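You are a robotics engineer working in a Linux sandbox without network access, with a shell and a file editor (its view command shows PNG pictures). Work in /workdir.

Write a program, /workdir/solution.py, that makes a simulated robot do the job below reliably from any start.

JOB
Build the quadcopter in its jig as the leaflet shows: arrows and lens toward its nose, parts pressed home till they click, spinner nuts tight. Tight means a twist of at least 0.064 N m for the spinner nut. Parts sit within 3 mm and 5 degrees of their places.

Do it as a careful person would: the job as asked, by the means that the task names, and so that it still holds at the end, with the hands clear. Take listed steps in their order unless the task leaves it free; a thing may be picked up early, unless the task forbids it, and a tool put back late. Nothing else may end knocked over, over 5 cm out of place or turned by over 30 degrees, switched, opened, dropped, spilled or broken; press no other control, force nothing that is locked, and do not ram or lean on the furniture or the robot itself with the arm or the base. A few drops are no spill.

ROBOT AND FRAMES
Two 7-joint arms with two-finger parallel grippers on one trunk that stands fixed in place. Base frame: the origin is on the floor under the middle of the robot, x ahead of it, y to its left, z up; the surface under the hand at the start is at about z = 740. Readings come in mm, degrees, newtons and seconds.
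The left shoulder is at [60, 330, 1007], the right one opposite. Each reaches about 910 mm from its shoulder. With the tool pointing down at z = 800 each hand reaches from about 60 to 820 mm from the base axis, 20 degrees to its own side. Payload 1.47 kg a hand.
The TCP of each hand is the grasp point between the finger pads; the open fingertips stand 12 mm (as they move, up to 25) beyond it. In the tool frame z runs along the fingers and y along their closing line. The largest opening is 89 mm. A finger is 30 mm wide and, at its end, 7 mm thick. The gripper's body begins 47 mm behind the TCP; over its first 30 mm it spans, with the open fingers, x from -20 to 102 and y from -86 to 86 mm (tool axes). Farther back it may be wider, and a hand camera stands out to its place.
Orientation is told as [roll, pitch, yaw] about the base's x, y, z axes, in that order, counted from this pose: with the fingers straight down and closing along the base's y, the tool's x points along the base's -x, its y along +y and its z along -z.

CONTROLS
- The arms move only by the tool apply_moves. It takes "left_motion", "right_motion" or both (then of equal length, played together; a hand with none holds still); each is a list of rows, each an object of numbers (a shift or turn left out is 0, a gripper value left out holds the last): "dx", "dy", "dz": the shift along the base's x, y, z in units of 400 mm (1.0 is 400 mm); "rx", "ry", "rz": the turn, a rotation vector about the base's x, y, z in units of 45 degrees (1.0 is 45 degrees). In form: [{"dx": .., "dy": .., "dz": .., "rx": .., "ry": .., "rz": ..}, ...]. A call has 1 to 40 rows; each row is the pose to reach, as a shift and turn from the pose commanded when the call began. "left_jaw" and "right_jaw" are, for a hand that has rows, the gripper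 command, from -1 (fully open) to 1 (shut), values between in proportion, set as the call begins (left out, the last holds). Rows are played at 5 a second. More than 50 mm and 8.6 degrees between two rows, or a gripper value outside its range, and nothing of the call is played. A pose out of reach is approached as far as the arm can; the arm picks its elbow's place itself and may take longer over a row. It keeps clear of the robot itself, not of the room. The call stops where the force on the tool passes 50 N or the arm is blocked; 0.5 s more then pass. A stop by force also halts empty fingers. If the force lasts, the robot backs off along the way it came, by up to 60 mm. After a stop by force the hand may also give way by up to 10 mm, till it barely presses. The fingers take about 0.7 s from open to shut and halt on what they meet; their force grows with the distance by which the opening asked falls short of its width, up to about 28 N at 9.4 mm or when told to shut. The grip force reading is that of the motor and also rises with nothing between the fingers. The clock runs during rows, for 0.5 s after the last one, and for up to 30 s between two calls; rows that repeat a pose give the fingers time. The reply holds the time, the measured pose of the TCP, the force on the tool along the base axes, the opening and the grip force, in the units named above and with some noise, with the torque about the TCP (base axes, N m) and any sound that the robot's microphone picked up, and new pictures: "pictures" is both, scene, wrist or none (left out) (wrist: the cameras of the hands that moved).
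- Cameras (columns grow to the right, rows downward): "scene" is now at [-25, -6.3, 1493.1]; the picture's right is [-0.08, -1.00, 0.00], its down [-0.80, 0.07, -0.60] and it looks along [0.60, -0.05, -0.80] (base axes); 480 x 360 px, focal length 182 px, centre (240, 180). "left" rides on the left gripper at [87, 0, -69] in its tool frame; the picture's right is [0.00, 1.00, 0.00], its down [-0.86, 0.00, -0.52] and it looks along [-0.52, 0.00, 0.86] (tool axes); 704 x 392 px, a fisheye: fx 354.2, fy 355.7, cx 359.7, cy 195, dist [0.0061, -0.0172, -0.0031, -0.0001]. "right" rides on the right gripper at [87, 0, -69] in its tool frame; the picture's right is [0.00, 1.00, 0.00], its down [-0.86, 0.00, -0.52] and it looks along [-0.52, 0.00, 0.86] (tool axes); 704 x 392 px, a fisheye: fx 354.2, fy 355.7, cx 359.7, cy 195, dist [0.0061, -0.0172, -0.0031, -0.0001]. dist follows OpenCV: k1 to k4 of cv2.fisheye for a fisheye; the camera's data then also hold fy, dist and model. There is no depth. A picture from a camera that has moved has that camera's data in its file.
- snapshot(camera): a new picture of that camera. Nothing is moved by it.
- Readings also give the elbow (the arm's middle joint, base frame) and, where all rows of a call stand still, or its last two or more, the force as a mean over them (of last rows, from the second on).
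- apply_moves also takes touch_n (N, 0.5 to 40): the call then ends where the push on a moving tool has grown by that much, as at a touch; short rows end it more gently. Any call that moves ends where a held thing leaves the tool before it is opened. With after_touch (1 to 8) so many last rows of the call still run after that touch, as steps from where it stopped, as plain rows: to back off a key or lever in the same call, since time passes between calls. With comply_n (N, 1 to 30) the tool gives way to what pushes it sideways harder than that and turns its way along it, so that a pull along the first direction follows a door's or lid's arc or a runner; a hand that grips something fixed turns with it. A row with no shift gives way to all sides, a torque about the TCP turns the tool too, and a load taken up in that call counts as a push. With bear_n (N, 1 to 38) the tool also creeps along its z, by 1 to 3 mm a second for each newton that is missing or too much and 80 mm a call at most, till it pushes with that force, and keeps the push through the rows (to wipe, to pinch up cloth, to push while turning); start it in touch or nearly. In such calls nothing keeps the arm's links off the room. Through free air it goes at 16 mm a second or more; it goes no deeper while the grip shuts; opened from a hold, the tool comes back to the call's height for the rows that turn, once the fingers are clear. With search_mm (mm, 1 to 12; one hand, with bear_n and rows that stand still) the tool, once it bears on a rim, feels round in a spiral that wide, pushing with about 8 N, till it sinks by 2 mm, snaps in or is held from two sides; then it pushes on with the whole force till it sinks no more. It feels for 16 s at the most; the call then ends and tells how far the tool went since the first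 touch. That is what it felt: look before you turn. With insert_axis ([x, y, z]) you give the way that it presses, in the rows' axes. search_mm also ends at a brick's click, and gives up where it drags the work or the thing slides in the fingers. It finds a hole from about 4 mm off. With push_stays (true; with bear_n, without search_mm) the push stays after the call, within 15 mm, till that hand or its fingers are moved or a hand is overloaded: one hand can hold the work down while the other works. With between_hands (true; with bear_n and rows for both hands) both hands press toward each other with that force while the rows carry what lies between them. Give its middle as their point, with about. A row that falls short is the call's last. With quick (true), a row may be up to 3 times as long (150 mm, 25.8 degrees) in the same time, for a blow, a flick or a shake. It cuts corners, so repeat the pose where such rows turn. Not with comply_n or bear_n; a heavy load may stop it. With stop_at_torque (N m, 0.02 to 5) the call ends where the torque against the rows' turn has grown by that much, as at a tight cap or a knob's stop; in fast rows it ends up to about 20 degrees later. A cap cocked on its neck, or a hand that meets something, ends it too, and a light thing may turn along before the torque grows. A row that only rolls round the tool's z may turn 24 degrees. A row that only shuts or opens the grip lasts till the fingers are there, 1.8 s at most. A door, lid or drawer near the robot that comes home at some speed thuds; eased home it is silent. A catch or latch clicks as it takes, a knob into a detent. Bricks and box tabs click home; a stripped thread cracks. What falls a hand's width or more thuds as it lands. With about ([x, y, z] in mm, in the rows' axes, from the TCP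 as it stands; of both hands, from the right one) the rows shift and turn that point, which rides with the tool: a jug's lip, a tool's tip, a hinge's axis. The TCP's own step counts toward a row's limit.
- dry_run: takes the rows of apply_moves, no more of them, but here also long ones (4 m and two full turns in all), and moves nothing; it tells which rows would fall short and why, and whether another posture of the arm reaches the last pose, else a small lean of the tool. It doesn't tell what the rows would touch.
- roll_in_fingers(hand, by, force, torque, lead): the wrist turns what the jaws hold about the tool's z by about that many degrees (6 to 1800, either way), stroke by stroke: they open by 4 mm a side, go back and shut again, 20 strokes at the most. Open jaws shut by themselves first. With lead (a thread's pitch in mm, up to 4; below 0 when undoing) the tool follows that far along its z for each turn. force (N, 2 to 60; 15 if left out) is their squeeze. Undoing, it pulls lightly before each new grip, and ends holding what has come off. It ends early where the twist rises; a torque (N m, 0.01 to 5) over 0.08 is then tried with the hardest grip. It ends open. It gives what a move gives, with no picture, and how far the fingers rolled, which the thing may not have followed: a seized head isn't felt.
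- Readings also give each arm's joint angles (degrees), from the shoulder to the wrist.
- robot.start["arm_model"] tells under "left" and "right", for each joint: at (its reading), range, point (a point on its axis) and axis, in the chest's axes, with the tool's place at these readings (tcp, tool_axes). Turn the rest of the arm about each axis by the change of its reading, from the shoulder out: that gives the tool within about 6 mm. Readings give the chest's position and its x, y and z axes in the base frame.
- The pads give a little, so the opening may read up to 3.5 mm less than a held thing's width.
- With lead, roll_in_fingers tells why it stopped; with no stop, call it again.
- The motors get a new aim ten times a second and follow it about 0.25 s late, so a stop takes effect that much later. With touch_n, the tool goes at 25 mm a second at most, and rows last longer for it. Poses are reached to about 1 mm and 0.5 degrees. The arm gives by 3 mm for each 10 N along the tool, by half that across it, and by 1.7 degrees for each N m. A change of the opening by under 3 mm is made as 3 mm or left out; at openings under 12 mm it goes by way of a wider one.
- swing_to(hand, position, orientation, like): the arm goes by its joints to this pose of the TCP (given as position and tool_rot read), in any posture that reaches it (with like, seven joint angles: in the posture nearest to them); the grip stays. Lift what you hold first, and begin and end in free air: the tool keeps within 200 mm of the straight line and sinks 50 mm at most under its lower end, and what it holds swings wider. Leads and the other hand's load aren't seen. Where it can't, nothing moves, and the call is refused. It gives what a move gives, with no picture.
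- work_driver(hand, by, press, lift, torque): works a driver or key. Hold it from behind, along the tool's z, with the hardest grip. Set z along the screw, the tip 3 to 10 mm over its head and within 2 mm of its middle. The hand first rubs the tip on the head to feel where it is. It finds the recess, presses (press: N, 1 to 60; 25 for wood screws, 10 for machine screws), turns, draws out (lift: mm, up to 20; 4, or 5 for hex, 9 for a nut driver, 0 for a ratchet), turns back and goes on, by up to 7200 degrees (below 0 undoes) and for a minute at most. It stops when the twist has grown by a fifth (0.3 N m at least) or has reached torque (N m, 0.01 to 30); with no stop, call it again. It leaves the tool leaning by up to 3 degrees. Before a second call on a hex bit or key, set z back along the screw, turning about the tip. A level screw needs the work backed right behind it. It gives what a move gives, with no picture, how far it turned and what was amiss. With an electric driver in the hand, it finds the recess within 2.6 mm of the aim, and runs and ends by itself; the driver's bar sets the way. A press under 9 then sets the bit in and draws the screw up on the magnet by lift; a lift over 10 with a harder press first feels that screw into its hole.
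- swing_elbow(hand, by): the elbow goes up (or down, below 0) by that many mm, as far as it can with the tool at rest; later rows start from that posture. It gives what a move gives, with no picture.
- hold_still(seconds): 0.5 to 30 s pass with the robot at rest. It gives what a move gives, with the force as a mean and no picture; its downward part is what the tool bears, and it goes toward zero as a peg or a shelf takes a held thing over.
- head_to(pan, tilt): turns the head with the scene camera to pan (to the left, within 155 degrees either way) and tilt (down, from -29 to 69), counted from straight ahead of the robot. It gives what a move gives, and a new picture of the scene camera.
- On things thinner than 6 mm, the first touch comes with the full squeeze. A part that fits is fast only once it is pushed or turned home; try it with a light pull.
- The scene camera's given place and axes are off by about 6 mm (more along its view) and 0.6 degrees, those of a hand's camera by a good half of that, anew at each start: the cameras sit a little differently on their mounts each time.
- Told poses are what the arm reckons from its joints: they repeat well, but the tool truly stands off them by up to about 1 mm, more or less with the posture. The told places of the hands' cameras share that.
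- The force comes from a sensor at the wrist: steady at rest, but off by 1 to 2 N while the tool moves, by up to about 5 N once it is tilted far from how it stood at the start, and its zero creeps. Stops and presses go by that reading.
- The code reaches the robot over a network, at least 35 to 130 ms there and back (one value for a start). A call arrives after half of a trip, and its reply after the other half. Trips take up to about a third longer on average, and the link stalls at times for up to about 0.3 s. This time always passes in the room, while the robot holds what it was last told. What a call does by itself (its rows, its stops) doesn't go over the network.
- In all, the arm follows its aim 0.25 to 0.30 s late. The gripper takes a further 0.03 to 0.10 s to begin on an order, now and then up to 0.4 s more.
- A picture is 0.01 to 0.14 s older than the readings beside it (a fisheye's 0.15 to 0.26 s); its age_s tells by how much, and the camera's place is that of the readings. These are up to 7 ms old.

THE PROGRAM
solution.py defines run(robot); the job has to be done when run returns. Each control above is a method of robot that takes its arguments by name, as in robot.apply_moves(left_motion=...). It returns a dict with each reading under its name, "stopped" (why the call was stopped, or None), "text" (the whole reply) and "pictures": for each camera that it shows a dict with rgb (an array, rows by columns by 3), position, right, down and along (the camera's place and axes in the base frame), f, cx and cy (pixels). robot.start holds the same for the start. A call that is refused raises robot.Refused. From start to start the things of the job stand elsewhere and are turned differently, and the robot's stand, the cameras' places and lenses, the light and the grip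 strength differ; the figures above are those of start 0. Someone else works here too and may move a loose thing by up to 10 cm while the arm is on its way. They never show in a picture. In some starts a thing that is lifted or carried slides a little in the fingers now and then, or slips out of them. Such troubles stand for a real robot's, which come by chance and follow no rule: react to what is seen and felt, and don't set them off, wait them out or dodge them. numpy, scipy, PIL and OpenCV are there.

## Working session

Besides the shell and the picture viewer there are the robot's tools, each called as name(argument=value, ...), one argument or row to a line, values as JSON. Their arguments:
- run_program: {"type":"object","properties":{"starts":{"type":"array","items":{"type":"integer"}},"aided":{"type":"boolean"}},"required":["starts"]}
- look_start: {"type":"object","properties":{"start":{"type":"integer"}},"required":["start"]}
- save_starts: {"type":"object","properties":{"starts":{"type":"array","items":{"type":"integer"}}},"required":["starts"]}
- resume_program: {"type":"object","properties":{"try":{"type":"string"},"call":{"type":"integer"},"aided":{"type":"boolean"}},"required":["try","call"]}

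Start 0 reads:
clock: 0.0
left_position: [446.6, 121.4, 1059.8]
left_tool_rot: [0.4, 0.1, -0.2]
left_ft_force: [0.0, 0.0, 0.0]
left_moment: [0.0, 0.0, 0.0]
left_grip_width: 88.9
left_finger_force: 0.1
left_joint angles: [52.7, -8.2, -22.4, 109.9, -3.5, 78.1, -148.9]
left_elbow: [79.9, 337.0, 1304.0]
right_position: [447.5, -358.3, 1035.5]
right_tool_rot: [0.0, 0.0, 0.0]
right_ft_force: [0.0, 0.0, 0.0]
right_moment: [0.0, 0.0, 0.0]
right_grip_width: 88.9
right_finger_force: 0.1
right_joint angles: [-58.3, -26.3, 44.6, 122.8, 18.6, 77.3, 159.0]
right_elbow: [40.9, -227.9, 1286.0]
chest position: [-0.0, -0.1, 1006.9]
chest axes: [[1.0, 0.0, 0.0], [0.0, 1.0, 0.0], [0.0, 0.0, 1.0]]
head pan, tilt: [-4.7, 53.3]
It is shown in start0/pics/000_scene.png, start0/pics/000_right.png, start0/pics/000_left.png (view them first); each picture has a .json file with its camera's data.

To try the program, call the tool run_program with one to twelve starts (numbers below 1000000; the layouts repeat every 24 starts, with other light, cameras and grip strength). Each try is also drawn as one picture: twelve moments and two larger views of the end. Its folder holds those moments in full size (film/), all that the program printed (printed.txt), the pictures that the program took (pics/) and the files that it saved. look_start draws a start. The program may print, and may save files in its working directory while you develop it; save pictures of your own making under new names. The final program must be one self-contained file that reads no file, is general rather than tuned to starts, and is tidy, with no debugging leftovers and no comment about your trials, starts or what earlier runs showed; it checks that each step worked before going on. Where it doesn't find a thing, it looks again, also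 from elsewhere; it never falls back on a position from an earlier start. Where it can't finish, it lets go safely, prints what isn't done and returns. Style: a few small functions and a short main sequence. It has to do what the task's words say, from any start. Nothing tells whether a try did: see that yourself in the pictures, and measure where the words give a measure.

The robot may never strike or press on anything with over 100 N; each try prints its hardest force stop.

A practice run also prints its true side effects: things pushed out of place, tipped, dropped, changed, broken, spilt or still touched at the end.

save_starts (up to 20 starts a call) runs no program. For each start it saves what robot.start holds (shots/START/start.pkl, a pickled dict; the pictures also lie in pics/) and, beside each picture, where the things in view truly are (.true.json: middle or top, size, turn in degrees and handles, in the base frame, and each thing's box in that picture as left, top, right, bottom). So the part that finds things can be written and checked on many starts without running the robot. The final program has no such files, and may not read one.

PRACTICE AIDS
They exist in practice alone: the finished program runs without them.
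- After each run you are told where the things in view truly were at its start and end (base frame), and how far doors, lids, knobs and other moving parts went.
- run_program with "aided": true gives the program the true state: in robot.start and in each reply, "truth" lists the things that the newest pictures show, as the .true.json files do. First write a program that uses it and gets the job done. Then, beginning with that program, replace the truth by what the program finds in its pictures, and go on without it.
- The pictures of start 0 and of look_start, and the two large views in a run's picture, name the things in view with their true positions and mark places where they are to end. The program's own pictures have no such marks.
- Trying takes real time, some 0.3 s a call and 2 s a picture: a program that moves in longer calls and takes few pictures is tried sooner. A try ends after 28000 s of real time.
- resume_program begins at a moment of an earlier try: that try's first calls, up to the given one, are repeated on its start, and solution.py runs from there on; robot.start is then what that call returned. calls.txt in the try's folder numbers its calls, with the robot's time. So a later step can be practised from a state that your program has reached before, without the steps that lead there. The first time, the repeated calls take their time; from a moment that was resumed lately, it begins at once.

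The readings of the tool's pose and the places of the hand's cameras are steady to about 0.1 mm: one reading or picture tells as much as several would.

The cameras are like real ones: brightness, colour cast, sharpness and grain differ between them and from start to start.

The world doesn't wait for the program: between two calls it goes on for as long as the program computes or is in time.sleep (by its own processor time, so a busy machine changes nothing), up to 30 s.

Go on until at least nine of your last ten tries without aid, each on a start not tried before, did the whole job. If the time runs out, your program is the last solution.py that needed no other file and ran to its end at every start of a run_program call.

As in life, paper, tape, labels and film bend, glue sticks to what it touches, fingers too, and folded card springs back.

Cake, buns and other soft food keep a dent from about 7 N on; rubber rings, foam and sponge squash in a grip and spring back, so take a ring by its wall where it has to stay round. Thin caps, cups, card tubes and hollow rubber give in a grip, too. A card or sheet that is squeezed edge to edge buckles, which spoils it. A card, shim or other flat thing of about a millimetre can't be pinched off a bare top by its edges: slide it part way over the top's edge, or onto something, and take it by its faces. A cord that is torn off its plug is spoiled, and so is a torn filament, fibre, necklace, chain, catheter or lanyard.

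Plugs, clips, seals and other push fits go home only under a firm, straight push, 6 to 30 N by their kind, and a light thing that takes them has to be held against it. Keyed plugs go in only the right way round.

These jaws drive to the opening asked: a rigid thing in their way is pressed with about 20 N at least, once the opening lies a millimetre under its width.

```bash
cd /workdir && ls -laR . | head -50 && cat start0/pics/*.json; nproc; free -g; python3 -V; pip list 2>/dev/null
```

```text
.:
total 16
drwxr-xr-x  4 agent agent 4096 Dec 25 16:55 .
drwxr-xr-x 22 root  root  4096 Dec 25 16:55 ..
drwxr-xr-x  2 agent agent 4096 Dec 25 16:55 pics
drwxr-xr-x  3 agent agent 4096 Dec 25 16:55 start0

./pics:
total 8
drwxr-xr-x 2 agent agent 4096 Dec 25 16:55 .
drwxr-xr-x 4 agent agent 4096 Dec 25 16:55 ..

./start0:
total 12
drwxr-xr-x 3 agent agent 4096 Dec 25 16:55 .
drwxr-xr-x 4 agent agent 4096 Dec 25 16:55 ..
drwxr-xr-x 2 agent agent 4096 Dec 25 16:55 pics

./start0/pics:
total 1004
drwxr-xr-x 2 agent agent   4096 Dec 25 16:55 .
drwxr-xr-x 3 agent agent   4096 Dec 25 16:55 ..
-rw-r--r-- 1 agent agent    271 Jan  1  1970 000_left.json
-rw-r--r-- 1 agent agent 395659 Jan  1  1970 000_left.png
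-rw-r--r-- 1 agent agent    271 Jan  1  1970 000_right.json
-rw-r--r-- 1 agent agent 390042 Jan  1  1970 000_right.png
-rw-r--r-- 1 agent agent    195 Jan  1  1970 000_scene.json
-rw-r--r-- 1 agent agent 214488 Jan  1  1970 000_scene.png
{"position": [360.6, 121.5, 1128.6], "right": [0.0031, 1.0, 0.0053], "down": [0.8566, -0.0054, 0.5161], "along": [0.5161, 0.0029, -0.8566], "f": 354.2, "cx": 359.7, "cy": 195.0, "fy": 355.7, "dist": [0.0061, -0.0172, -0.0031, -0.0001], "model": "fisheye", "age_s": 0.206}{"position": [360.1, -358.2, 1104.6], "right": [0.0001, 1.0, -0.002], "down": [0.8556, 0.001, 0.5176], "along": [0.5176, -0.0018, -0.8556], "f": 354.2, "cx": 359.7, "cy": 195.0, "fy": 355.7, "dist": [0.0061, -0.0172, -0.0031, -0.0001], "model": "fisheye", "age_s": 0.191}{"position": [-25.0, -6.3, 1493.1], "right": [-0.0815, -0.9967, 0.0], "down": [-0.7993, 0.0654, -0.5973], "along": [0.5953, -0.0487, -0.802], "f": 182.0, "cx": 240.0, "cy": 180.0, "age_s": 0.051}2
               total        used        free      shared  buff/cache   available
Mem:               3           0           3           0           0           3
Swap:              0           0           0
Python 3.13.15
```

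View /workdir/start0/pics/000_scene.png

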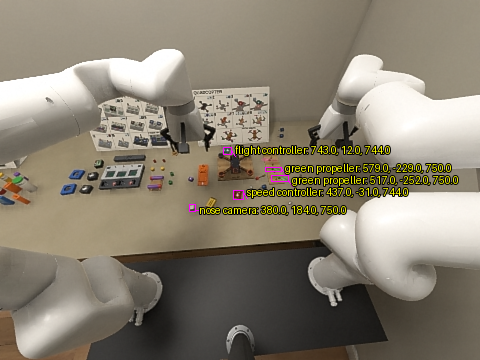

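View /workdir/start0/pics/000_right.png

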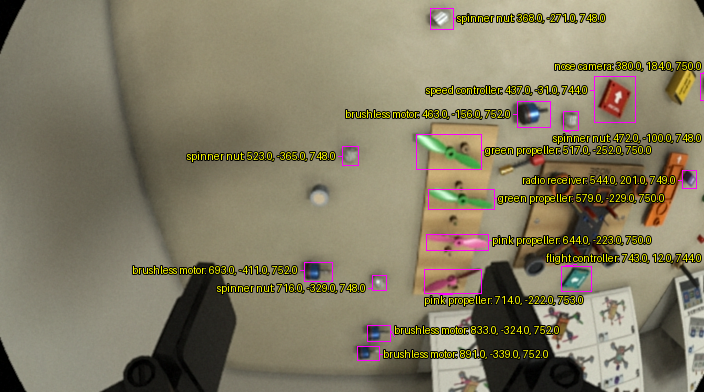

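View /workdir/start0/pics/000_left.png

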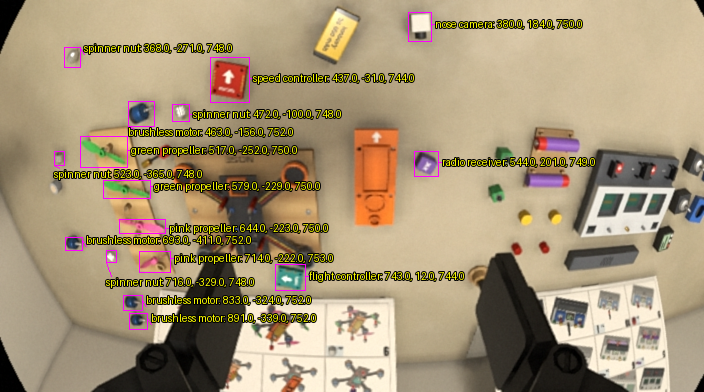

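save_starts(
  starts=[0,1,2,3,4,5,6,7,8,9,10,11,12,13,14,15,16,17,18,19],
)

```text
shots/0: start.pkl, pics/000_scene.true.json, pics/000_right.true.json, pics/000_left.true.json
shots/1: start.pkl, pics/000_scene.true.json, pics/000_right.true.json, pics/000_left.true.json
shots/2: start.pkl, pics/000_scene.true.json, pics/000_right.true.json, pics/000_left.true.json
shots/3: start.pkl, pics/000_scene.true.json, pics/000_right.true.json, pics/000_left.true.json
shots/4: start.pkl, pics/000_scene.true.json, pics/000_right.true.json, pics/000_left.true.json
shots/5: start.pkl, pics/000_scene.true.json, pics/000_right.true.json, pics/000_left.true.json
shots/6: start.pkl, pics/000_scene.true.json, pics/000_right.true.json, pics/000_left.true.json
shots/7: start.pkl, pics/000_scene.true.json, pics/000_right.true.json, pics/000_left.true.json
shots/8: start.pkl, pics/000_scene.true.json, pics/000_right.true.json, pics/000_left.true.json
shots/9: start.pkl, pics/000_scene.true.json, pics/000_right.true.json, pics/000_left.true.json
shots/10: start.pkl, pics/000_scene.true.json, pics/000_right.true.json, pics/000_left.true.json
shots/11: start.pkl, pics/000_scene.true.json, pics/000_right.true.json, pics/000_left.true.json
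shots/12: start.pkl, pics/000_scene.true.json, pics/000_right.true.json, pics/000_left.true.json
shots/13: start.pkl, pics/000_scene.true.json, pics/000_right.true.json, pics/000_left.true.json
shots/14: start.pkl, pics/000_scene.true.json, pics/000_right.true.json, pics/000_left.true.json
shots/15: start.pkl, pics/000_scene.true.json, pics/000_right.true.json, pics/000_left.true.json
shots/16: start.pkl, pics/000_scene.true.json, pics/000_right.true.json, pics/000_left.true.json
shots/17: start.pkl, pics/000_scene.true.json, pics/000_right.true.json, pics/000_left.true.json
shots/18: start.pkl, pics/000_scene.true.json, pics/000_right.true.json, pics/000_left.true.json
shots/19: start.pkl, pics/000_scene.true.json, pics/000_right.true.json, pics/000_left.true.json
```

look_start(
  start=1,
)

```text
clock: 0.0
left_position: [427.9, 176.4, 1037.6]
left_tool_rot: [0.0, 0.0, 0.0]
left_ft_force: [0.0, 0.0, 0.0]
left_moment: [0.0, 0.0, 0.0]
left_grip_width: 88.8
left_finger_force: 0.0
left_joint angles: [39.3, -16.1, -14.6, 121.3, -4.2, 74.4, -153.6]
left_elbow: [43.0, 360.9, 1303.0]
right_position: [386.9, -254.2, 1071.1]
right_tool_rot: [0.0, -0.1, 0.0]
right_ft_force: [0.0, 0.0, 0.0]
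right_moment: [0.0, 0.0, 0.0]
right_grip_width: 88.8
right_finger_force: 0.0
right_joint angles: [73.5, -42.1, -41.4, 124.6, -26.4, 89.6, -139.5]
right_elbow: [46.0, -499.9, 1251.0]
chest position: [0.1, 0.0, 1007.0]
chest axes: [[1.0, 0.0004, 0.0], [-0.0004, 1.0, 0.0], [0.0, 0.0, 1.0]]
head pan, tilt: [-5.6, 51.6]
pictures: runs/002_start1/pics/000_scene.png, runs/002_start1/pics/000_right.png, runs/002_start1/pics/000_left.png
```

```bash
cd /workdir && ls shots/0 shots/0/pics; cat shots/0/pics/000_scene.true.json; echo; cat shots/0/pics/000_left.true.json; echo; cat shots/0/pics/000_right.true.json; python3 -c "
import pickle
d=pickle.load(open('shots/0/start.pkl','rb'))
for k,v in d.items():
    if k=='pictures':
        for c,p in v.items(): print(c,{a:(b if a!='rgb' else b.shape) for a,b in p.items()})
    else: print(k,repr(v))
"; python3 -c "import cv2,scipy,numpy,PIL;print(cv2.__version__,scipy.__version__,numpy.__version__,PIL.__version__)"; python3 -c "import matplotlib"; python3 -c "import torch"; python3 -c "import sklearn"; which gcc g++ cc
```

```text
shots/0:
pics
start.pkl

shots/0/pics:
000_left.json
000_left.png
000_left.true.json
000_right.json
000_right.png
000_right.true.json
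000_scene.json
000_scene.png
000_scene.true.json
{"time_s": 0.0, "things": [{"name": "green propeller", "centre": [517.0, -252.0, 750.0], "size": [89.0, 13.0, 8.0], "yaw": -115.0, "tilt": 0, "foot_top_z": [746.0, 754.0], "box": [271, 175, 288, 181]}, {"name": "pink propeller", "centre": [714.0, -222.0, 753.0], "size": [89.0, 13.0, 8.0], "yaw": -64.0, "tilt": 89, "foot_top_z": [746.0, 759.0]}, {"name": "green propeller", "centre": [579.0, -229.0, 750.0], "size": [89.0, 13.0, 8.0], "yaw": -105.0, "tilt": 180, "foot_top_z": [746.0, 754.0], "box": [265, 167, 281, 171]}, {"name": "pink propeller", "centre": [644.0, -223.0, 750.0], "size": [89.0, 13.0, 8.0], "yaw": -101.0, "tilt": 0, "foot_top_z": [746.0, 754.0]}, {"name": "speed controller", "centre": [437.0, -31.0, 744.0], "size": [40.0, 40.0, 8.0], "yaw": -105.0, "tilt": 0, "foot_top_z": [740.0, 748.0], "box": [233, 190, 243, 199]}, {"name": "brushless motor", "centre": [891.0, -339.0, 752.0], "size": [24.0, 24.0, 36.0], "yaw": 12.0, "tilt": 90, "foot_top_z": [738.0, 766.0]}, {"name": "spinner nut", "centre": [523.0, -365.0, 748.0], "size": [16.0, 16.0, 19.0], "yaw": -16.0, "tilt": 90, "foot_top_z": [740.0, 756.0]}, {"name": "brushless motor", "centre": [463.0, -156.0, 752.0], "size": [24.0, 24.0, 36.0], "yaw": 15.0, "tilt": 90, "foot_top_z": [738.0, 766.0]}, {"name": "spinner nut", "centre": [368.0, -271.0, 748.0], "size": [16.0, 16.0, 19.0], "yaw": 131.0, "tilt": 90, "foot_top_z": [740.0, 756.0]}, {"name": "brushless motor", "centre": [693.0, -411.0, 752.0], "size": [24.0, 24.0, 36.0], "yaw": 0.0, "tilt": 90, "foot_top_z": [738.0, 766.0]}, {"name": "spinner nut", "centre": [716.0, -329.0, 748.0], "size": [16.0, 16.0, 19.0], "yaw": -146.0, "tilt": 90, "foot_top_z": [740.0, 756.0]}, {"name": "brushless motor", "centre": [833.0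, -324.0, 752.0], "size": [24.0, 24.0, 36.0], "yaw": 7.0, "tilt": 90, "foot_top_z": [738.0, 766.0]}, {"name": "spinner nut", "centre": [472.0, -100.0, 748.0], "size": [16.0, 16.0, 19.0], "yaw": 7.0, "tilt": 90, "foot_top_z": [740.0, 756.0]}, {"name": "flight controller", "centre": [743.0, 12.0, 744.0], "size": [40.0, 40.0, 8.0], "yaw": -14.0, "tilt": 0, "foot_top_z": [740.0, 748.0], "box": [223, 147, 231, 154]}, {"name": "nose camera", "centre": [380.0, 184.0, 750.0], "size": [19.0, 27.0, 21.0], "yaw": 96.0, "tilt": 0, "foot_top_z": [740.0, 761.0], "box": [189, 204, 195, 211]}, {"name": "radio receiver", "centre": [544.0, 201.0, 749.0], "size": [18.0, 22.0, 18.0], "yaw": -25.0, "tilt": 0, "foot_top_z": [740.0, 758.0]}]}
{"time_s": 0.0, "things": [{"name": "green propeller", "centre": [517.0, -252.0, 750.0], "size": [89.0, 13.0, 8.0], "yaw": -115.0, "tilt": 0, "foot_top_z": [746.0, 754.0], "box": [80, 136, 127, 167]}, {"name": "pink propeller", "centre": [714.0, -222.0, 753.0], "size": [89.0, 13.0, 8.0], "yaw": -64.0, "tilt": 89, "foot_top_z": [746.0, 759.0], "box": [139, 251, 170, 272]}, {"name": "green propeller", "centre": [579.0, -229.0, 750.0], "size": [89.0, 13.0, 8.0], "yaw": -105.0, "tilt": 180, "foot_top_z": [746.0, 754.0], "box": [103, 180, 150, 198]}, {"name": "pink propeller", "centre": [644.0, -223.0, 750.0], "size": [89.0, 13.0, 8.0], "yaw": -101.0, "tilt": 0, "foot_top_z": [746.0, 754.0], "box": [119, 219, 165, 233]}, {"name": "speed controller", "centre": [437.0, -31.0, 744.0], "size": [40.0, 40.0, 8.0], "yaw": -105.0, "tilt": 0, "foot_top_z": [740.0, 748.0], "box": [210, 57, 249, 102]}, {"name": "brushless motor", "centre": [891.0, -339.0, 752.0], "size": [24.0, 24.0, 36.0], "yaw": 12.0, "tilt": 90, "foot_top_z": [738.0, 766.0], "box": [129, 313, 147, 329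]}, {"name": "spinner nut", "centre": [523.0, -365.0, 748.0], "size": [16.0, 16.0, 19.0], "yaw": -16.0, "tilt": 90, "foot_top_z": [740.0, 756.0], "box": [54, 151, 64, 165]}, {"name": "brushless motor", "centre": [463.0, -156.0, 752.0], "size": [24.0, 24.0, 36.0], "yaw": 15.0, "tilt": 90, "foot_top_z": [738.0, 766.0], "box": [128, 101, 154, 126]}, {"name": "spinner nut", "centre": [368.0, -271.0, 748.0], "size": [16.0, 16.0, 19.0], "yaw": 131.0, "tilt": 90, "foot_top_z": [740.0, 756.0], "box": [64, 47, 80, 67]}, {"name": "brushless motor", "centre": [693.0, -411.0, 752.0], "size": [24.0, 24.0, 36.0], "yaw": 0.0, "tilt": 90, "foot_top_z": [738.0, 766.0], "box": [65, 237, 82, 250]}, {"name": "spinner nut", "centre": [716.0, -329.0, 748.0], "size": [16.0, 16.0, 19.0], "yaw": -146.0, "tilt": 90, "foot_top_z": [740.0, 756.0], "box": [106, 250, 116, 262]}, {"name": "brushless motor", "centre": [833.0, -324.0, 752.0], "size": [24.0, 24.0, 36.0], "yaw": 7.0, "tilt": 90, "foot_top_z": [738.0, 766.0], "box": [123, 295, 142, 310]}, {"name": "spinner nut", "centre": [472.0, -100.0, 748.0], "size": [16.0, 16.0, 19.0], "yaw": 7.0, "tilt": 90, "foot_top_z": [740.0, 756.0], "box": [172, 104, 189, 121]}, {"name": "flight controller", "centre": [743.0, 12.0, 744.0], "size": [40.0, 40.0, 8.0], "yaw": -14.0, "tilt": 0, "foot_top_z": [740.0, 748.0], "box": [275, 264, 305, 290]}, {"name": "nose camera", "centre": [380.0, 184.0, 750.0], "size": [19.0, 27.0, 21.0], "yaw": 96.0, "tilt": 0, "foot_top_z": [740.0, 761.0], "box": [408, 12, 431, 41]}, {"name": "radio receiver", "centre": [544.0, 201.0, 749.0], "size": [18.0, 22.0, 18.0], "yaw": -25.0, "tilt": 0, "foot_top_z": [740.0, 758.0], "box": [414, 151, 438, 176]}]}
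{"time_s": 0.0, "things": [{"name": "green propeller", "centre": [517.0, -252.0, 750.0], "size": [89.0, 13.0, 8.0], "yaw": -115.0, "tilt": 0, "foot_top_z": [746.0, 754.0], "box": [416, 134, 481, 169]}, {"name": "pink propeller", "centre": [714.0, -222.0, 753.0], "size": [89.0, 13.0, 8.0], "yaw": -64.0, "tilt": 89, "foot_top_z": [746.0, 759.0], "box": [424, 269, 481, 293]}, {"name": "green propeller", "centre": [579.0, -229.0, 750.0], "size": [89.0, 13.0, 8.0], "yaw": -105.0, "tilt": 180, "foot_top_z": [746.0, 754.0], "box": [428, 189, 494, 209]}, {"name": "pink propeller", "centre": [644.0, -223.0, 750.0], "size": [89.0, 13.0, 8.0], "yaw": -101.0, "tilt": 0, "foot_top_z": [746.0, 754.0], "box": [426, 234, 488, 250]}, {"name": "speed controller", "centre": [437.0, -31.0, 744.0], "size": [40.0, 40.0, 8.0], "yaw": -105.0, "tilt": 0, "foot_top_z": [740.0, 748.0], "box": [594, 76, 635, 122]}, {"name": "brushless motor", "centre": [891.0, -339.0, 752.0], "size": [24.0, 24.0, 36.0], "yaw": 12.0, "tilt": 90, "foot_top_z": [738.0, 766.0], "box": [357, 346, 379, 360]}, {"name": "spinner nut", "centre": [523.0, -365.0, 748.0], "size": [16.0, 16.0, 19.0], "yaw": -16.0, "tilt": 90, "foot_top_z": [740.0, 756.0], "box": [342, 146, 358, 165]}, {"name": "brushless motor", "centre": [463.0, -156.0, 752.0], "size": [24.0, 24.0, 36.0], "yaw": 15.0, "tilt": 90, "foot_top_z": [738.0, 766.0], "box": [517, 101, 550, 127]}, {"name": "spinner nut", "centre": [368.0, -271.0, 748.0], "size": [16.0, 16.0, 19.0], "yaw": 131.0, "tilt": 90, "foot_top_z": [740.0, 756.0], "box": [430, 8, 453, 29]}, {"name": "brushless motor", "centre": [693.0, -411.0, 752.0], "size": [24.0, 24.0, 36.0], "yaw": 0.0, "tilt": 90, "foot_top_z": [738.0, 766.0], "box": [304, 262, 332, 281]}, {"name": "spinner nut", "centre": [716.0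, -329.0, 748.0], "size": [16.0, 16.0, 19.0], "yaw": -146.0, "tilt": 90, "foot_top_z": [740.0, 756.0], "box": [372, 275, 386, 290]}, {"name": "brushless motor", "centre": [833.0, -324.0, 752.0], "size": [24.0, 24.0, 36.0], "yaw": 7.0, "tilt": 90, "foot_top_z": [738.0, 766.0], "box": [367, 325, 390, 341]}, {"name": "spinner nut", "centre": [472.0, -100.0, 748.0], "size": [16.0, 16.0, 19.0], "yaw": 7.0, "tilt": 90, "foot_top_z": [740.0, 756.0], "box": [563, 111, 578, 130]}, {"name": "flight controller", "centre": [743.0, 12.0, 744.0], "size": [40.0, 40.0, 8.0], "yaw": -14.0, "tilt": 0, "foot_top_z": [740.0, 748.0], "box": [561, 266, 591, 291]}, {"name": "nose camera", "centre": [380.0, 184.0, 750.0], "size": [19.0, 27.0, 21.0], "yaw": 96.0, "tilt": 0, "foot_top_z": [740.0, 761.0], "box": [700, 73, 720, 100]}, {"name": "radio receiver", "centre": [544.0, 201.0, 749.0], "size": [18.0, 22.0, 18.0], "yaw": -25.0, "tilt": 0, "foot_top_z": [740.0, 758.0], "box": [682, 170, 696, 188]}]}stopped None
text 'clock: 0.0\nleft_position: [446.6, 121.4, 1059.8]\nleft_tool_rot: [0.4, 0.1, -0.2]\nleft_ft_force: [0.0, 0.0, 0.0]\nleft_moment: [0.0, 0.0, 0.0]\nleft_grip_width: 88.9\nleft_finger_force: 0.1\nleft_joint angles: [52.7, -8.2, -22.4, 109.9, -3.5, 78.1, -148.9]\nleft_elbow: [79.9, 337.0, 1304.0]\nright_position: [447.5, -358.3, 1035.5]\nright_tool_rot: [0.0, 0.0, 0.0]\nright_ft_force: [0.0, 0.0, 0.0]\nright_moment: [0.0, 0.0, 0.0]\nright_grip_width: 88.9\nright_finger_force: 0.1\nright_joint angles: [-58.3, -26.3, 44.6, 122.8, 18.6, 77.3, 159.0]\nright_elbow: [40.9, -227.9, 1286.0]\nchest position: [-0.0, -0.1, 1006.9]\nchest axes: [[1.0, 0.0, 0.0], [0.0, 1.0, 0.0], [0.0, 0.0, 1.0]]\nhead pan, tilt: [-4.7, 53.3]'
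clock 0.0
left_position [446.6, 121.4, 1059.8]
left_tool_rot [0.4, 0.1, -0.2]
left_ft_force [0.0, 0.0, 0.0]
left_moment [0.0, 0.0, 0.0]
left_grip_width 88.9
left_finger_force 0.1
left_joint angles [52.7, -8.2, -22.4, 109.9, -3.5, 78.1, -148.9]
left_elbow [79.9, 337.0, 1304.0]
right_position [447.5, -358.3, 1035.5]
right_tool_rot [0.0, 0.0, 0.0]
right_ft_force [0.0, 0.0, 0.0]
right_moment [0.0, 0.0, 0.0]
right_grip_width 88.9
right_finger_force 0.1
right_joint angles [-58.3, -26.3, 44.6, 122.8, 18.6, 77.3, 159.0]
right_elbow [40.9, -227.9, 1286.0]
chest position [-0.0, -0.1, 1006.9]
chest axes [[1.0, 0.0, 0.0], [0.0, 1.0, 0.0], [0.0, 0.0, 1.0]]
head pan, tilt [-4.7, 53.3]
scene {'position': array([ -25. ,   -6.3, 1493.1]), 'right': array([-0.0815, -0.9967,  0.    ]), 'down': array([-0.7993,  0.0654, -0.5973]), 'along': array([ 0.5953, -0.0487, -0.802 ]), 'f': 182.0, 'cx': 240.0, 'cy': 180.0, 'age_s': 0.051, 'rgb': (360, 480, 3)}
right {'position': array([ 360.1, -358.2, 1104.6]), 'right': array([ 1.e-04,  1.e+00, -2.e-03]), 'down': array([0.8556, 0.001 , 0.5176]), 'along': array([ 0.5176, -0.0018, -0.8556]), 'f': 354.2, 'cx': 359.7, 'cy': 195.0, 'fy': 355.7, 'dist': array([ 0.0061, -0.0172, -0.0031, -0.0001]), 'model': 'fisheye', 'age_s': 0.191, 'rgb': (392, 704, 3)}
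left {'position': array([ 360.6,  121.5, 1128.6]), 'right': array([0.0031, 1.    , 0.0053]), 'down': array([ 0.8566, -0.0054,  0.5161]), 'along': array([ 0.5161,  0.0029, -0.8566]), 'f': 354.2, 'cx': 359.7, 'cy': 195.0, 'fy': 355.7, 'dist': array([ 0.0061, -0.0172, -0.0031, -0.0001]), 'model': 'fisheye', 'age_s': 0.206, 'rgb': (392, 704, 3)}
arm_model {'left': {'at': [52.67, -8.24, -22.36, 109.89, -3.5, 78.07, -148.95], 'range': [[-175.0, 175.0], [-116.0, 118.0], [-175.0, 175.0], [-3.0, 181.0], [-175.0, 175.0], [-95.0, 178.0], [-175.0, 175.0]], 'point': [[60.0, 330.0, 0.0], [60.0, 330.0, 0.0], [34.5, 363.4, 290.0], [79.5, 337.3, 296.9], [382.1, 159.2, 300.0], [382.1, 159.2, 300.0], [446.9, 120.4, 202.6]], 'axis': [[0.0, 0.0, -1.0], [0.7951, 0.6065, 0.0], [0.087, -0.114, -0.9897], [0.507, 0.8602, -0.0546], [-0.836, 0.5062, 0.2119], [0.5189, 0.8548, 0.0051], [0.0019, -0.0071, 1.0]], 'slides': [False, False, False, False, False, False, False], 'tcp': [446.6, 121.5, 52.8], 'tool_axes': [[-1.0, 0.0036, 0.0019], [0.0036, 1.0, 0.007], [-0.0019, 0.0071, -1.0]]}, 'right': {'at': [-58.27, -26.35, 44.62, 122.81, 18.63, 77.29, 158.99], 'range': [[-175.0, 175.0], [-116.0, 118.0], [-175.0, 175.0], [-3.0, 181.0], [-175.0, 175.0], [-95.0, 178.0], [-175.0, 175.0]], 'point': [[60.0, -330.0, 0.0], [60.0, -330.0, 0.0], [-8.4, -219.4, 262.6], [40.6, -228.5, 279.1], [376.4, -331.1, 275.4], [376.4, -331.1, 275.4], [447.3, -358.4, 178.4]], 'axis': [[0.0, 0.0, 1.0], [0.8506, 0.5259, 0.0], [-0.2334, 0.3775, 0.8961], [0.2745, 0.9097, -0.3117], [0.9105, -0.3502, -0.22], [0.3589, 0.9334, -0.0001], [0.0, 0.0, -1.0]], 'slides': [False, False, False, False, False, False, False], 'tcp': [447.3, -358.4, 28.6], 'tool_axes': [[-1.0, 0.0004, 0.0], [0.0004, 1.0, 0.0], [0.0, 0.0, -1.0]]}}
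4.12.0 1.16.1 2.3.5 12.3.0Traceback (most recent call last):
  File "<string>", line 1, in <module>
    import matplotlib
ModuleNotFoundError: No module named 'matplotlib'
Traceback (most recent call last):
  File "<string>", line 1, in <module>
    import torch
ModuleNotFoundError: No module named 'torch'
Traceback (most recent call last):
  File "<string>", line 1, in <module>
    import sklearn
ModuleNotFoundError: No module named 'sklearn'
which: no gcc in (/usr/local/sbin:/usr/local/bin:/usr/sbin:/usr/bin:/sbin:/bin)
which: no g++ in (/usr/local/sbin:/usr/local/bin:/usr/sbin:/usr/bin:/sbin:/bin)
which: no cc in (/usr/local/sbin:/usr/local/bin:/usr/sbin:/usr/bin:/sbin:/bin)
```

View /workdir/runs/002_start1/pics/000_scene.png

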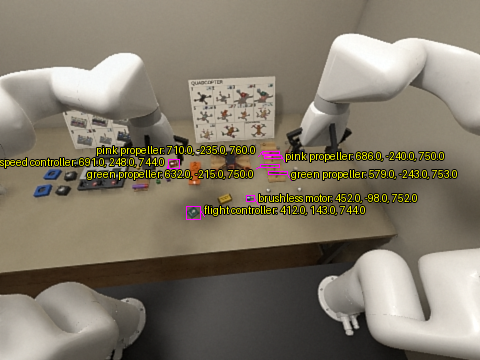

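View /workdir/runs/002_start1/pics/000_left.png

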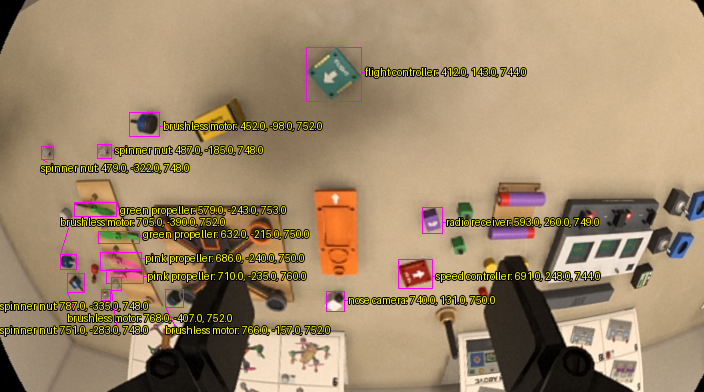

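```bash
cd /workdir && mkdir -p dev v && cat > dev/summ.py <<'E'
import json,glob,pickle,sys
for s in range(24):
    T={}
    try:
        for c in ('scene','left','right'):
            for t in json.load(open(f'shots/{s}/pics/000_{c}.true.json'))['things']:
                T[(t['name'],tuple(t['centre']))]=t
    except Exception as e: continue
    d=pickle.load(open(f'shots/{s}/start.pkl','rb'))
    print('==',s,d['left_position'],d['right_position'],d['chest position'])
    for k in sorted(T):
        t=T[k]; print('   ',t['name'][:12].ljust(12),[int(v) for v in t['centre']],int(t['yaw']),t['tilt'], {a:b for a,b in t.items() if a not in('name','centre','yaw','tilt','box','size','foot_top_z')} or '')
E
python3 dev/summ.py | head -120
```

```text
== 0 [446.6, 121.4, 1059.8] [447.5, -358.3, 1035.5] [-0.0, -0.1, 1006.9]
    brushless mo [463, -156, 752] 15 90 
    brushless mo [693, -411, 752] 0 90 
    brushless mo [833, -324, 752] 7 90 
    brushless mo [891, -339, 752] 12 90 
    flight contr [743, 12, 744] -14 0 
    green propel [517, -252, 750] -115 0 
    green propel [579, -229, 750] -105 180 
    nose camera  [380, 184, 750] 96 0 
    pink propell [644, -223, 750] -101 0 
    pink propell [714, -222, 753] -64 89 
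    radio receiv [544, 201, 749] -25 0 
    speed contro [437, -31, 744] -105 0 
    spinner nut  [368, -271, 748] 131 90 
    spinner nut  [472, -100, 748] 7 90 
    spinner nut  [523, -365, 748] -16 90 
    spinner nut  [716, -329, 748] -146 90 
== 1 [427.9, 176.4, 1037.6] [386.9, -254.2, 1071.1] [0.1, 0.0, 1007.0]
    brushless mo [452, -98, 752] 166 90 
    brushless mo [705, -390, 752] 1 90 
    brushless mo [766, -157, 752] -141 90 
    brushless mo [768, -407, 752] -64 90 
    flight contr [412, 143, 744] 38 0 
    green propel [579, -243, 753] -102 89 
    green propel [632, -215, 750] -91 0 
    nose camera  [740, 131, 750] -131 0 
    pink propell [686, -240, 750] -105 180 
    pink propell [710, -235, 760] -85 0 
    radio receiv [593, 260, 749] -70 0 
    speed contro [691, 248, 744] -160 0 
    spinner nut  [479, -322, 748] -116 90 
    spinner nut  [487, -185, 748] -100 90 
    spinner nut  [751, -283, 748] -80 90 
    spinner nut  [787, -335, 748] -20 90 
== 2 [388.8, 47.4, 1095.3] [359.3, -292.2, 1089.7] [-0.0, 0.0, 1007.2]
    brushless mo [403, -262, 752] 92 90 
    brushless mo [536, -139, 752] -83 90 
    brushless mo [751, -390, 752] -68 90 
    brushless mo [803, -516, 752] -144 90 
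    flight contr [650, 179, 744] 118 0 
    green propel [579, -292, 750] -120 0 
    green propel [610, -285, 760] -88 0 
    nose camera  [749, 55, 750] 148 0 
    pink propell [647, -291, 750] -93 0 
    pink propell [729, -297, 750] -96 0 
    radio receiv [544, 211, 749] 28 0 
    speed contro [508, -59, 744] 128 0 
    spinner nut  [540, -372, 748] 32 90 
    spinner nut  [718, -450, 748] 125 90 
    spinner nut  [812, -365, 748] -20 90 
    spinner nut  [883, -413, 748] 178 90 
== 3 [461.3, 249.5, 997.6] [450.8, -104.7, 1033.4] [0.2, 0.1, 1007.1]
    brushless mo [403, 118, 752] 103 90 
    brushless mo [421, -148, 752] 39 90 
    brushless mo [565, -253, 752] 150 90 
    brushless mo [602, -364, 752] 145 90 
    flight contr [809, 381, 744] -157 0 
    green propel [527, -84, 753] -98 91 
    green propel [557, -64, 750] -122 0 
    nose camera  [682, 317, 750] -112 0 
    pink propell [623, -85, 750] -94 0 
    pink propell [678, -82, 753] -70 89 
    radio receiv [634, 409, 749] -75 0 
    speed contro [443, 207, 744] 8 0 
    spinner nut  [464, -318, 748] -50 90 
    spinner nut  [704, -185, 748] -12 90 
    spinner nut  [720, -303, 748] 75 90 
    spinner nut  [727, 134, 748] 107 90 
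== 4 [461.8, 30.1, 977.1] [402.5, -364.6, 1091.6] [0.0, -0.1, 1006.8]
    brushless mo [319, -287, 752] -39 90 
    brushless mo [533, -377, 752] 58 90 
    brushless mo [712, -379, 752] -118 90 
    brushless mo [868, -390, 752] 15 90 
    flight contr [623, 199, 744] 29 0 
    green propel [534, -288, 750] -82 180 
    green propel [559, -284, 760] -85 0 
    nose camera  [486, 148, 750] -68 0 
    pink propell [601, -301, 750] -37 0 
    pink propell [704, -281, 750] -82 0 
    radio receiv [725, 201, 749] 161 0 
    speed contro [698, 118, 744] -65 0 
    spinner nut  [492, -39, 748] -171 90 
    spinner nut  [657, -476, 748] 174 90 
    spinner nut  [686, -539, 748] 100 90 
    spinner nut  [773, -388, 748] -152 90 
== 5 [462.8, -6.8, 1028.1] [452.2, -453.5, 1002.3] [0.0, -0.1, 1006.9]
    brushless mo [413, -108, 752] 70 90 
    brushless mo [620, -479, 752] -49 90 
    brushless mo [686, -578, 752] -119 90 
    brushless mo [691, -374, 752] 9 90 
    flight contr [898, 168, 744] 164 0 
    green propel [529, -304, 750] -89 0 
    green propel [573, -296, 750] -81 0 
    nose camera  [685, 144, 750] 138 0 
    pink propell [626, -288, 750] -90 0 
    pink propell [702, -269, 750] -99 0 
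    radio receiv [782, 179, 749] 39 0 
    speed contro [742, -156, 744] 92 0 
    spinner nut  [500, -545, 748] 72 90 
    spinner nut  [668, -477, 748] 38 90 
    spinner nut  [716, -510, 748] -114 90 
    spinner nut  [785, -398, 748] 114 90 
== 6 [492.4, 208.2, 998.5] [410.5, -212.9, 1064.5] [-0.2, 0.0, 1007.0]
    brushless mo [652, -358, 752] -91 90 
    brushless mo [804, -219, 752] -52 90 
    brushless mo [824, -327, 752] 163 90 
    flight contr [671, 323, 744] -157 0 
    green propel [510, -135, 760] -94 0 
    green propel [570, -149, 750] -133 0 
    nose camera  [757, 157, 750] -151 0 
    pink propell [621, -131, 750] -86 0 
    pink propell [679, -142, 750] -70 0 
    radio receiv [705, 223, 749] -13 0 
    speed contro [367, 153, 744] -98 0 
    spinner nut  [394, -220, 748] -133 90 
    spinner nut  [443, -4, 748] 153 90 
    spinner nut  [504, -254, 748] 113 90 
    spinner nut  [677, -60, 748] 121 90 
    top deck     [566, 240, 755] -90 0 
== 7 [412.7, 209.7, 1065.2] [431.8, -166.2, 1072.5] [0.1, 0.2, 1007.2]
```

save_starts(
  starts=[20,21,22,23],
)

```text
shots/20: start.pkl, pics/000_scene.true.json, pics/000_right.true.json, pics/000_left.true.json
shots/21: start.pkl, pics/000_scene.true.json, pics/000_right.true.json, pics/000_left.true.json
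shots/22: start.pkl, pics/000_scene.true.json, pics/000_right.true.json, pics/000_left.true.json
shots/23: start.pkl, pics/000_scene.true.json, pics/000_right.true.json, pics/000_left.true.json
```

```bash
cd /workdir && python3 - <<'E'
import json,glob,pickle,collections
import numpy as np
A=collections.defaultdict(list)
for s in range(24):
    T={}
    for c in ('scene','left','right'):
        for t in json.load(open(f'shots/{s}/pics/000_{c}.true.json'))['things']:
            T[(t['name'],tuple(t['centre']))]=t
    for k,t in T.items(): A[t['name']].append((s,t))
for n,l in A.items():
    c=np.array([t['centre'] for s,t in l])
    print(n,len(l),l[0][1]['size'],c.min(0),c.max(0),collections.Counter((t['tilt'],t['centre'][2]) for s,t in l), set(k for s,t in l for k in t))
    if len(l)<20: print('   ',[(s,t['centre'],t['yaw'],t['size']) for s,t in l])
E
cat > dev/lib0.py <<'E'
import numpy as np, pickle
from scipy.spatial.transform import Rotation as Rot
R0=np.diag([-1.,1,-1])
def rmat(rpy): return Rot.from_euler('xyz',rpy,degrees=True).as_matrix()@R0
def rpy(R): return Rot.from_matrix(R@R0).as_euler('xyz',degrees=True)
class H:
    def __init__(s,robot):
        s.r=robot; s.last=robot.start; s.n=0
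        s.cmd={h:(np.array(robot.start[h+'_position']),rmat(robot.start[h+'_tool_rot'])) for h in('left','right')}
    def go(s,h,p,R=None,step=45,ang=8,**kw):
        p0,Rc=s.cmd[h]; p=np.array(p,float); R=Rc if R is None else R
        rv=Rot.from_matrix(R@Rc.T).as_rotvec(degrees=True); d=p-p0
        n=max(1,int(np.ceil(max(np.linalg.norm(d)/step,np.linalg.norm(rv)/ang))))
        rows=[dict(zip(('dx','dy','dz','rx','ry','rz'),map(float,np.r_[d*i/n/400,rv*i/n/45]))) for i in range(1,n+1)]
        s.last=s.r.apply_moves(**{h+'_motion':rows},**kw)
        s.cmd[h]=(p,R)
        print(h,'->',p.round(1),rpy(R).round(1),'got',s.last[h+'_position'],s.last[h+'_tool_rot'],s.last[h+'_joint angles'],s.last['stopped'],s.last['clock'])
        if np.linalg.norm(np.array(s.last[h+'_position'])-p)>3: s.sync(h)
        return s.last
    def sync(s,h): s.cmd[h]=(np.array(s.last[h+'_position']),rmat(s.last[h+'_tool_rot']))
    def snap(s,h):
        s.r.hold_still(seconds=0.5)
        s.last=s.r.snapshot(camera=h); return s.last['pictures'][h]
    def cam_at(s,h,cpos,rot):
        R=rmat(rot); return s.go(h,np.array(cpos)-R@np.array([87,0,-69.]),R)
E
python3 - <<'E'
import pickle,numpy as np,cv2
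for s in (0,1):
    d=pickle.load(open(f'/workdir/shots/{s}/start.pkl','rb'))
    p=d['pictures']['scene']
    cv2.imwrite(f'/workdir/v/scene{s}.png',cv2.resize(p['rgb'][60:260,60:360,::-1],None,fx=4,fy=4,interpolation=cv2.INTER_CUBIC))
    def hit(u,v,z=740):
        r=p['along']+p['right']*(u-p['cx'])/p['f']+p['down']*(v-p['cy'])/p['f']
        return p['position']+r*(z-p['position'][2])/r[2]
    print(hit(190,143),hit(270,141),hit(190,138),hit(276,138))
E
```

```text
green propeller 48 [89.0, 13.0, 8.0] [ 510. -304.  750.] [665. -64. 760.] Counter({(0, 750.0): 28, (0, 760.0): 13, (180, 750.0): 4, (89, 753.0): 1, (91, 753.0): 1, (34, 753.0): 1}) {'name', 'tilt', 'size', 'centre', 'box', 'yaw', 'foot_top_z'}
pink propeller 48 [89.0, 13.0, 8.0] [ 592. -301.  750.] [745. -75. 760.] Counter({(0, 750.0): 41, (89, 753.0): 2, (0, 760.0): 2, (180, 750.0): 1, (91, 753.0): 1, (4, 750.0): 1}) {'name', 'tilt', 'size', 'centre', 'box', 'yaw', 'foot_top_z'}
speed controller 24 [40.0, 40.0, 8.0] [ 367. -156.  744.] [789. 370. 744.] Counter({(0, 744.0): 24}) {'name', 'tilt', 'size', 'centre', 'box', 'yaw', 'foot_top_z'}
brushless motor 94 [24.0, 24.0, 36.0] [ 319. -578.  752.] [895. 118. 752.] Counter({(90, 752.0): 94}) {'name', 'tilt', 'size', 'centre', 'box', 'yaw', 'foot_top_z'}
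spinner nut 94 [16.0, 16.0, 19.0] [ 343. -545.  748.] [885. 134. 748.] Counter({(90, 748.0): 92, (87, 748.0): 1, (88, 748.0): 1}) {'name', 'tilt', 'size', 'centre', 'box', 'yaw', 'foot_top_z'}
flight controller 24 [40.0, 40.0, 8.0] [395. -10. 744.] [898. 381. 744.] Counter({(0, 744.0): 24}) {'name', 'tilt', 'size', 'centre', 'box', 'yaw', 'foot_top_z'}
nose camera 24 [19.0, 27.0, 21.0] [380.  55. 750.] [784. 437. 750.] Counter({(0, 750.0): 24}) {'name', 'tilt', 'size', 'centre', 'box', 'yaw', 'foot_top_z'}
radio receiver 24 [18.0, 22.0, 18.0] [390. -10. 749.] [847. 412. 749.] Counter({(0, 749.0): 24}) {'name', 'tilt', 'size', 'centre', 'box', 'yaw', 'foot_top_z'}
top deck 4 [50.0, 134.0, 11.0] [566.  90. 755.] [616. 290. 755.] Counter({(0, 755.0): 4}) {'name', 'tilt', 'size', 'centre', 'box', 'yaw', 'foot_top_z'}
    [(6, [566.0, 240.0, 755.0], -90.0, [50.0, 134.0, 11.0]), (12, [566.0, 290.0, 755.0], -90.0, [50.0, 134.0, 11.0]), (14, [616.0, 190.0, 755.0], -90.0, [50.0, 134.0, 11.0]), (15, [566.0, 90.0, 755.0], -90.0, [50.0, 134.0, 11.0])]
[838.33028001 228.09727459 740.        ] [ 816.52391128 -259.94395574  740.        ] [884.55976568 231.85119187 740.        ] [ 840.89173592 -302.18470086  740.        ]
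[857.0426625 181.9761004 740.       ] [ 830.48561132 -258.30013811  740.        ] [899.27784954 184.20929738 740.        ] [ 852.17241118 -296.60436673  740.        ]
```

View /workdir/v/scene1.png

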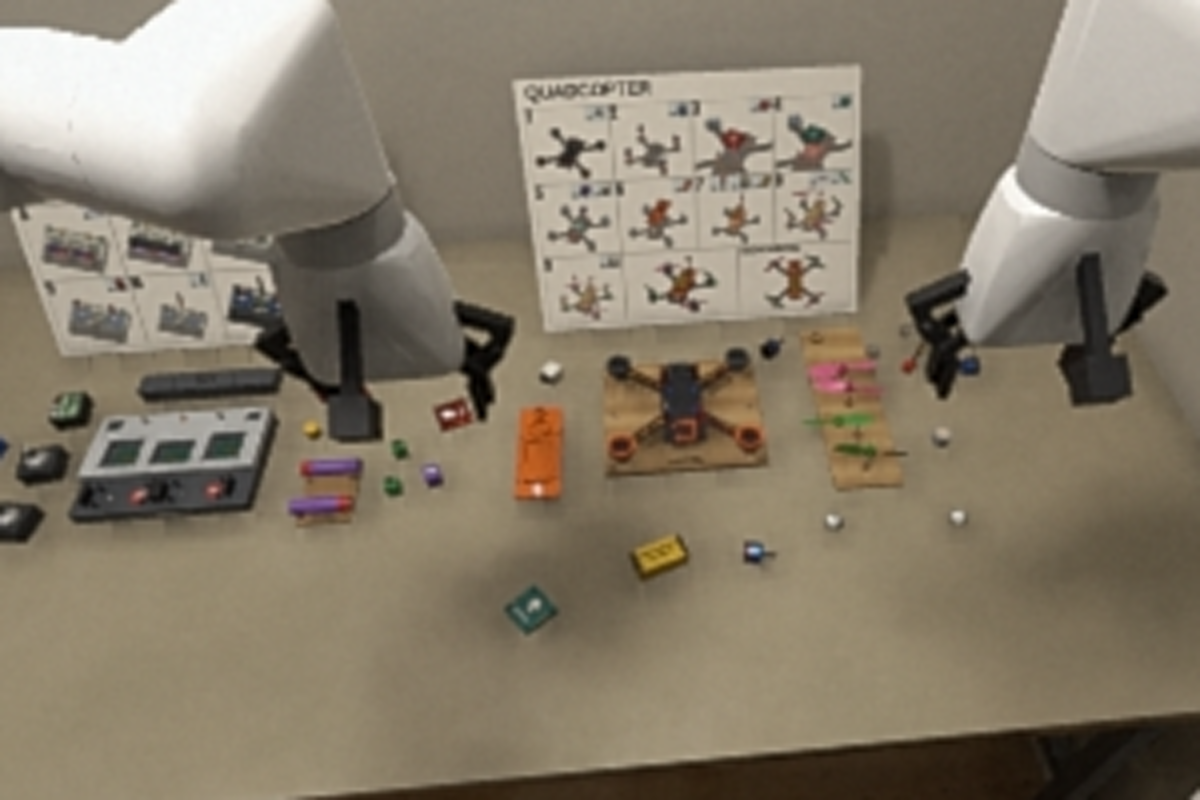

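```bash
cd /workdir && cat dev/lib0.py > solution.py && cat >> solution.py <<'E'
def run(robot):
    h=H(robot)
    print(dir(robot))
    h.go('right',[400,-400,1070])
    h.cam_at('left',[560,-40,1000],[0,-40,0]); h.snap('left')
    for z in (1010,920,840):
        for y in (120,10,-100,-200):
            h.cam_at('left',[700+(z-840)*0.25,y,z+30],[0,-42,0]); h.snap('left')
    h.cam_at('left',[560,-40,1000],[0,0,0]); h.snap('left')
    h.cam_at('left',[620,-40,980],[0,31,0]); h.snap('left')
    h.cam_at('left',[620,-40,920],[0,31,0]); h.snap('left')
E
```

```text
(no output)
```

run_program(
  starts=[1],
)

```text
start 1: the program ran to its end; ended at 48 s after 49 calls; force stops 0; side effects: none; picture: runs/004_start1/film.png
truly, at the start (base frame, mm): green propeller middle [579.0, -243.0, 753.0], turned -102.0 degrees; pink propeller middle [686.0, -240.0, 750.0], turned -105.0 degrees; green propeller middle [632.0, -215.0, 750.0], turned -91.0 degrees; pink propeller middle [710.0, -235.0, 760.0], turned -85.0 degrees; speed controller middle [691.0, 248.0, 744.0], turned -160.0 degrees; brushless motor middle [452.0, -98.0, 752.0], turned 166.0 degrees; spinner nut middle [479.0, -322.0, 748.0], turned -116.0 degrees; brushless motor middle [768.0, -407.0, 752.0], turned -64.0 degrees; spinner nut middle [487.0, -185.0, 748.0], turned -100.0 degrees; brushless motor middle [766.0, -157.0, 752.0], turned -141.0 degrees; spinner nut middle [787.0, -335.0, 748.0], turned -20.0 degrees; brushless motor middle [705.0, -390.0, 752.0], turned 1.0 degrees; spinner nut middle [751.0, -283.0, 748.0], turned -80.0 degrees; flight controller middle [412.0, 143.0, 744.0], turned 38.0 degrees; nose camera middle [740.0, 131.0, 750.0], turned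 -131.0 degrees; radio receiver middle [593.0, 260.0, 749.0], turned -70.0 degrees
truly, at the end (base frame, mm): green propeller middle [579.0, -243.0, 753.0], turned -102.0 degrees; pink propeller middle [686.0, -240.0, 750.0], turned -105.0 degrees; green propeller middle [632.0, -215.0, 750.0], turned -91.0 degrees; pink propeller middle [710.0, -235.0, 760.0], turned -85.0 degrees; speed controller middle [691.0, 248.0, 744.0], turned -160.0 degrees; brushless motor middle [452.0, -98.0, 752.0], turned 166.0 degrees; spinner nut middle [479.0, -322.0, 748.0], turned -116.0 degrees; brushless motor middle [768.0, -407.0, 752.0], turned -64.0 degrees; spinner nut middle [487.0, -185.0, 748.0], turned -100.0 degrees; brushless motor middle [766.0, -157.0, 752.0], turned -141.0 degrees; spinner nut middle [787.0, -335.0, 748.0], turned -20.0 degrees; brushless motor middle [705.0, -390.0, 752.0], turned 1.0 degrees; spinner nut middle [751.0, -283.0, 748.0], turned -80.0 degrees; flight controller middle [412.0, 143.0, 744.0], turned 38.0 degrees; nose camera middle [740.0, 131.0, 750.0], turned -131.0 degrees; radio receiver middle [593.0, 260.0, 749.0], turned -70.0 degrees
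, -48.7, 121.7, -36.0, 96.1, -154.4] stopped in row 4 (right hand): the arm was blocked (forearm on something outside); the commanded pose is now the measured one 1.7
left -> [ 671.   -40.  1003.1] [  0. -40.   0.] got [671.9, -39.5, 1004.4] [-0.1, -40.1, 0.2] [45.1, 27.1, -12.1, 89.1, -30.6, 34.5, -123.1] None 4.7
left -> [ 853.3  120.  1046.9] [  0. -42.   0.] got [853.0, 119.0, 1047.5] [0.1, -42.0, -0.1] [19.2, 48.2, -4.2, 51.0, -13.2, 41.1, -155.6] None 8.4
left -> [ 853.3   10.  1046.9] [  0. -42.   0.] got [852.6, 59.4, 1047.2] [0.1, -42.0, 0.0] [23.2, 66.2, -5.2, 18.7, -12.4, 56.4, -154.0] None 11.5
left -> [ 853.3 -100.  1046.9] [  0. -42.   0.] got [851.4, 55.4, 1046.6] [0.1, -42.0, -0.1] [23.6, 65.1, -5.5, 20.9, -12.5, 55.4, -153.5] None 13.7
left -> [ 853.3 -200.  1046.9] [  0. -42.   0.] got [849.8, 51.4, 1046.6] [0.1, -42.0, 0.0] [24.0, 64.6, -5.8, 21.8, -12.6, 55.2, -153.0] None 16.1
left -> [830.8 120.  956.9] [  0. -42.   0.] got [831.1, 120.2, 957.0] [-0.4, -42.0, 0.0] [20.6, 44.4, -6.1, 72.3, -17.7, 24.0, -148.7] None 18.9
left -> [830.8  10.  956.9] [  0. -42.   0.] got [831.5, 10.9, 956.7] [-0.4, -41.9, 0.1] [28.7, 56.8, -7.2, 50.0, -19.1, 36.5, -141.7] None 22.1
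left -> [ 830.8 -100.   956.9] [  0. -42.   0.] got [830.8, -30.4, 957.2] [-0.5, -42.1, 0.2] [30.2, 73.5, -7.0, 19.7, -16.8, 50.7, -143.0] None 25.1
left -> [ 830.8 -200.   956.9] [  0. -42.   0.] got [828.8, -34.1, 955.5] [-0.4, -42.1, 0.2] [32.6, 70.5, -14.3, 26.0, -9.8, 47.6, -143.5] None 28.0
left -> [810.8 120.  876.9] [  0. -42.   0.] got [810.9, 120.3, 877.2] [0.1, -42.2, -0.3] [26.6, 47.2, -14.2, 82.2, -16.2, 11.8, -144.9] None 31.8
left -> [810.8  10.  876.9] [  0. -42.   0.] got [811.1, 9.7, 877.9] [0.2, -42.2, -0.4] [34.6, 56.7, -15.8, 64.4, -16.9, 23.3, -136.7] None 34.3
left -> [ 810.8 -100.   876.9] [  0. -42.   0.] got [811.0, -74.1, 876.7] [0.0, -41.9, -0.1] [35.5, 77.7, -14.1, 24.7, -14.2, 43.9, -136.1] None 36.8
left -> [ 810.8 -200.   876.9] [  0. -42.   0.] got [810.0, -76.1, 878.0] [-0.1, -42.0, -0.2] [36.3, 77.4, -16.8, 25.5, -11.1, 43.4, -136.7] None 38.8
left -> [647. -40. 931.] [0. 0. 0.] got [648.0, -38.8, 931.0] [0.1, -0.3, -0.2] [34.1, 54.5, -4.8, 41.3, 3.7, 84.1, -149.3] None 41.9
left -> [659. -40. 876.] [ 0. 31.  0.] got [647.9, -38.4, 927.2] [-0.1, 2.3, -0.1] [32.5, 63.9, -3.9, 24.4, 4.7, 93.7, -149.2] None 44.1
left -> [659. -40. 816.] [ 0. 31.  0.] got [647.3, -38.0, 925.3] [0.0, 2.5, -0.1] [32.5, 62.5, -3.7, 27.3, 4.6, 92.4, -149.3] None 46.4
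```

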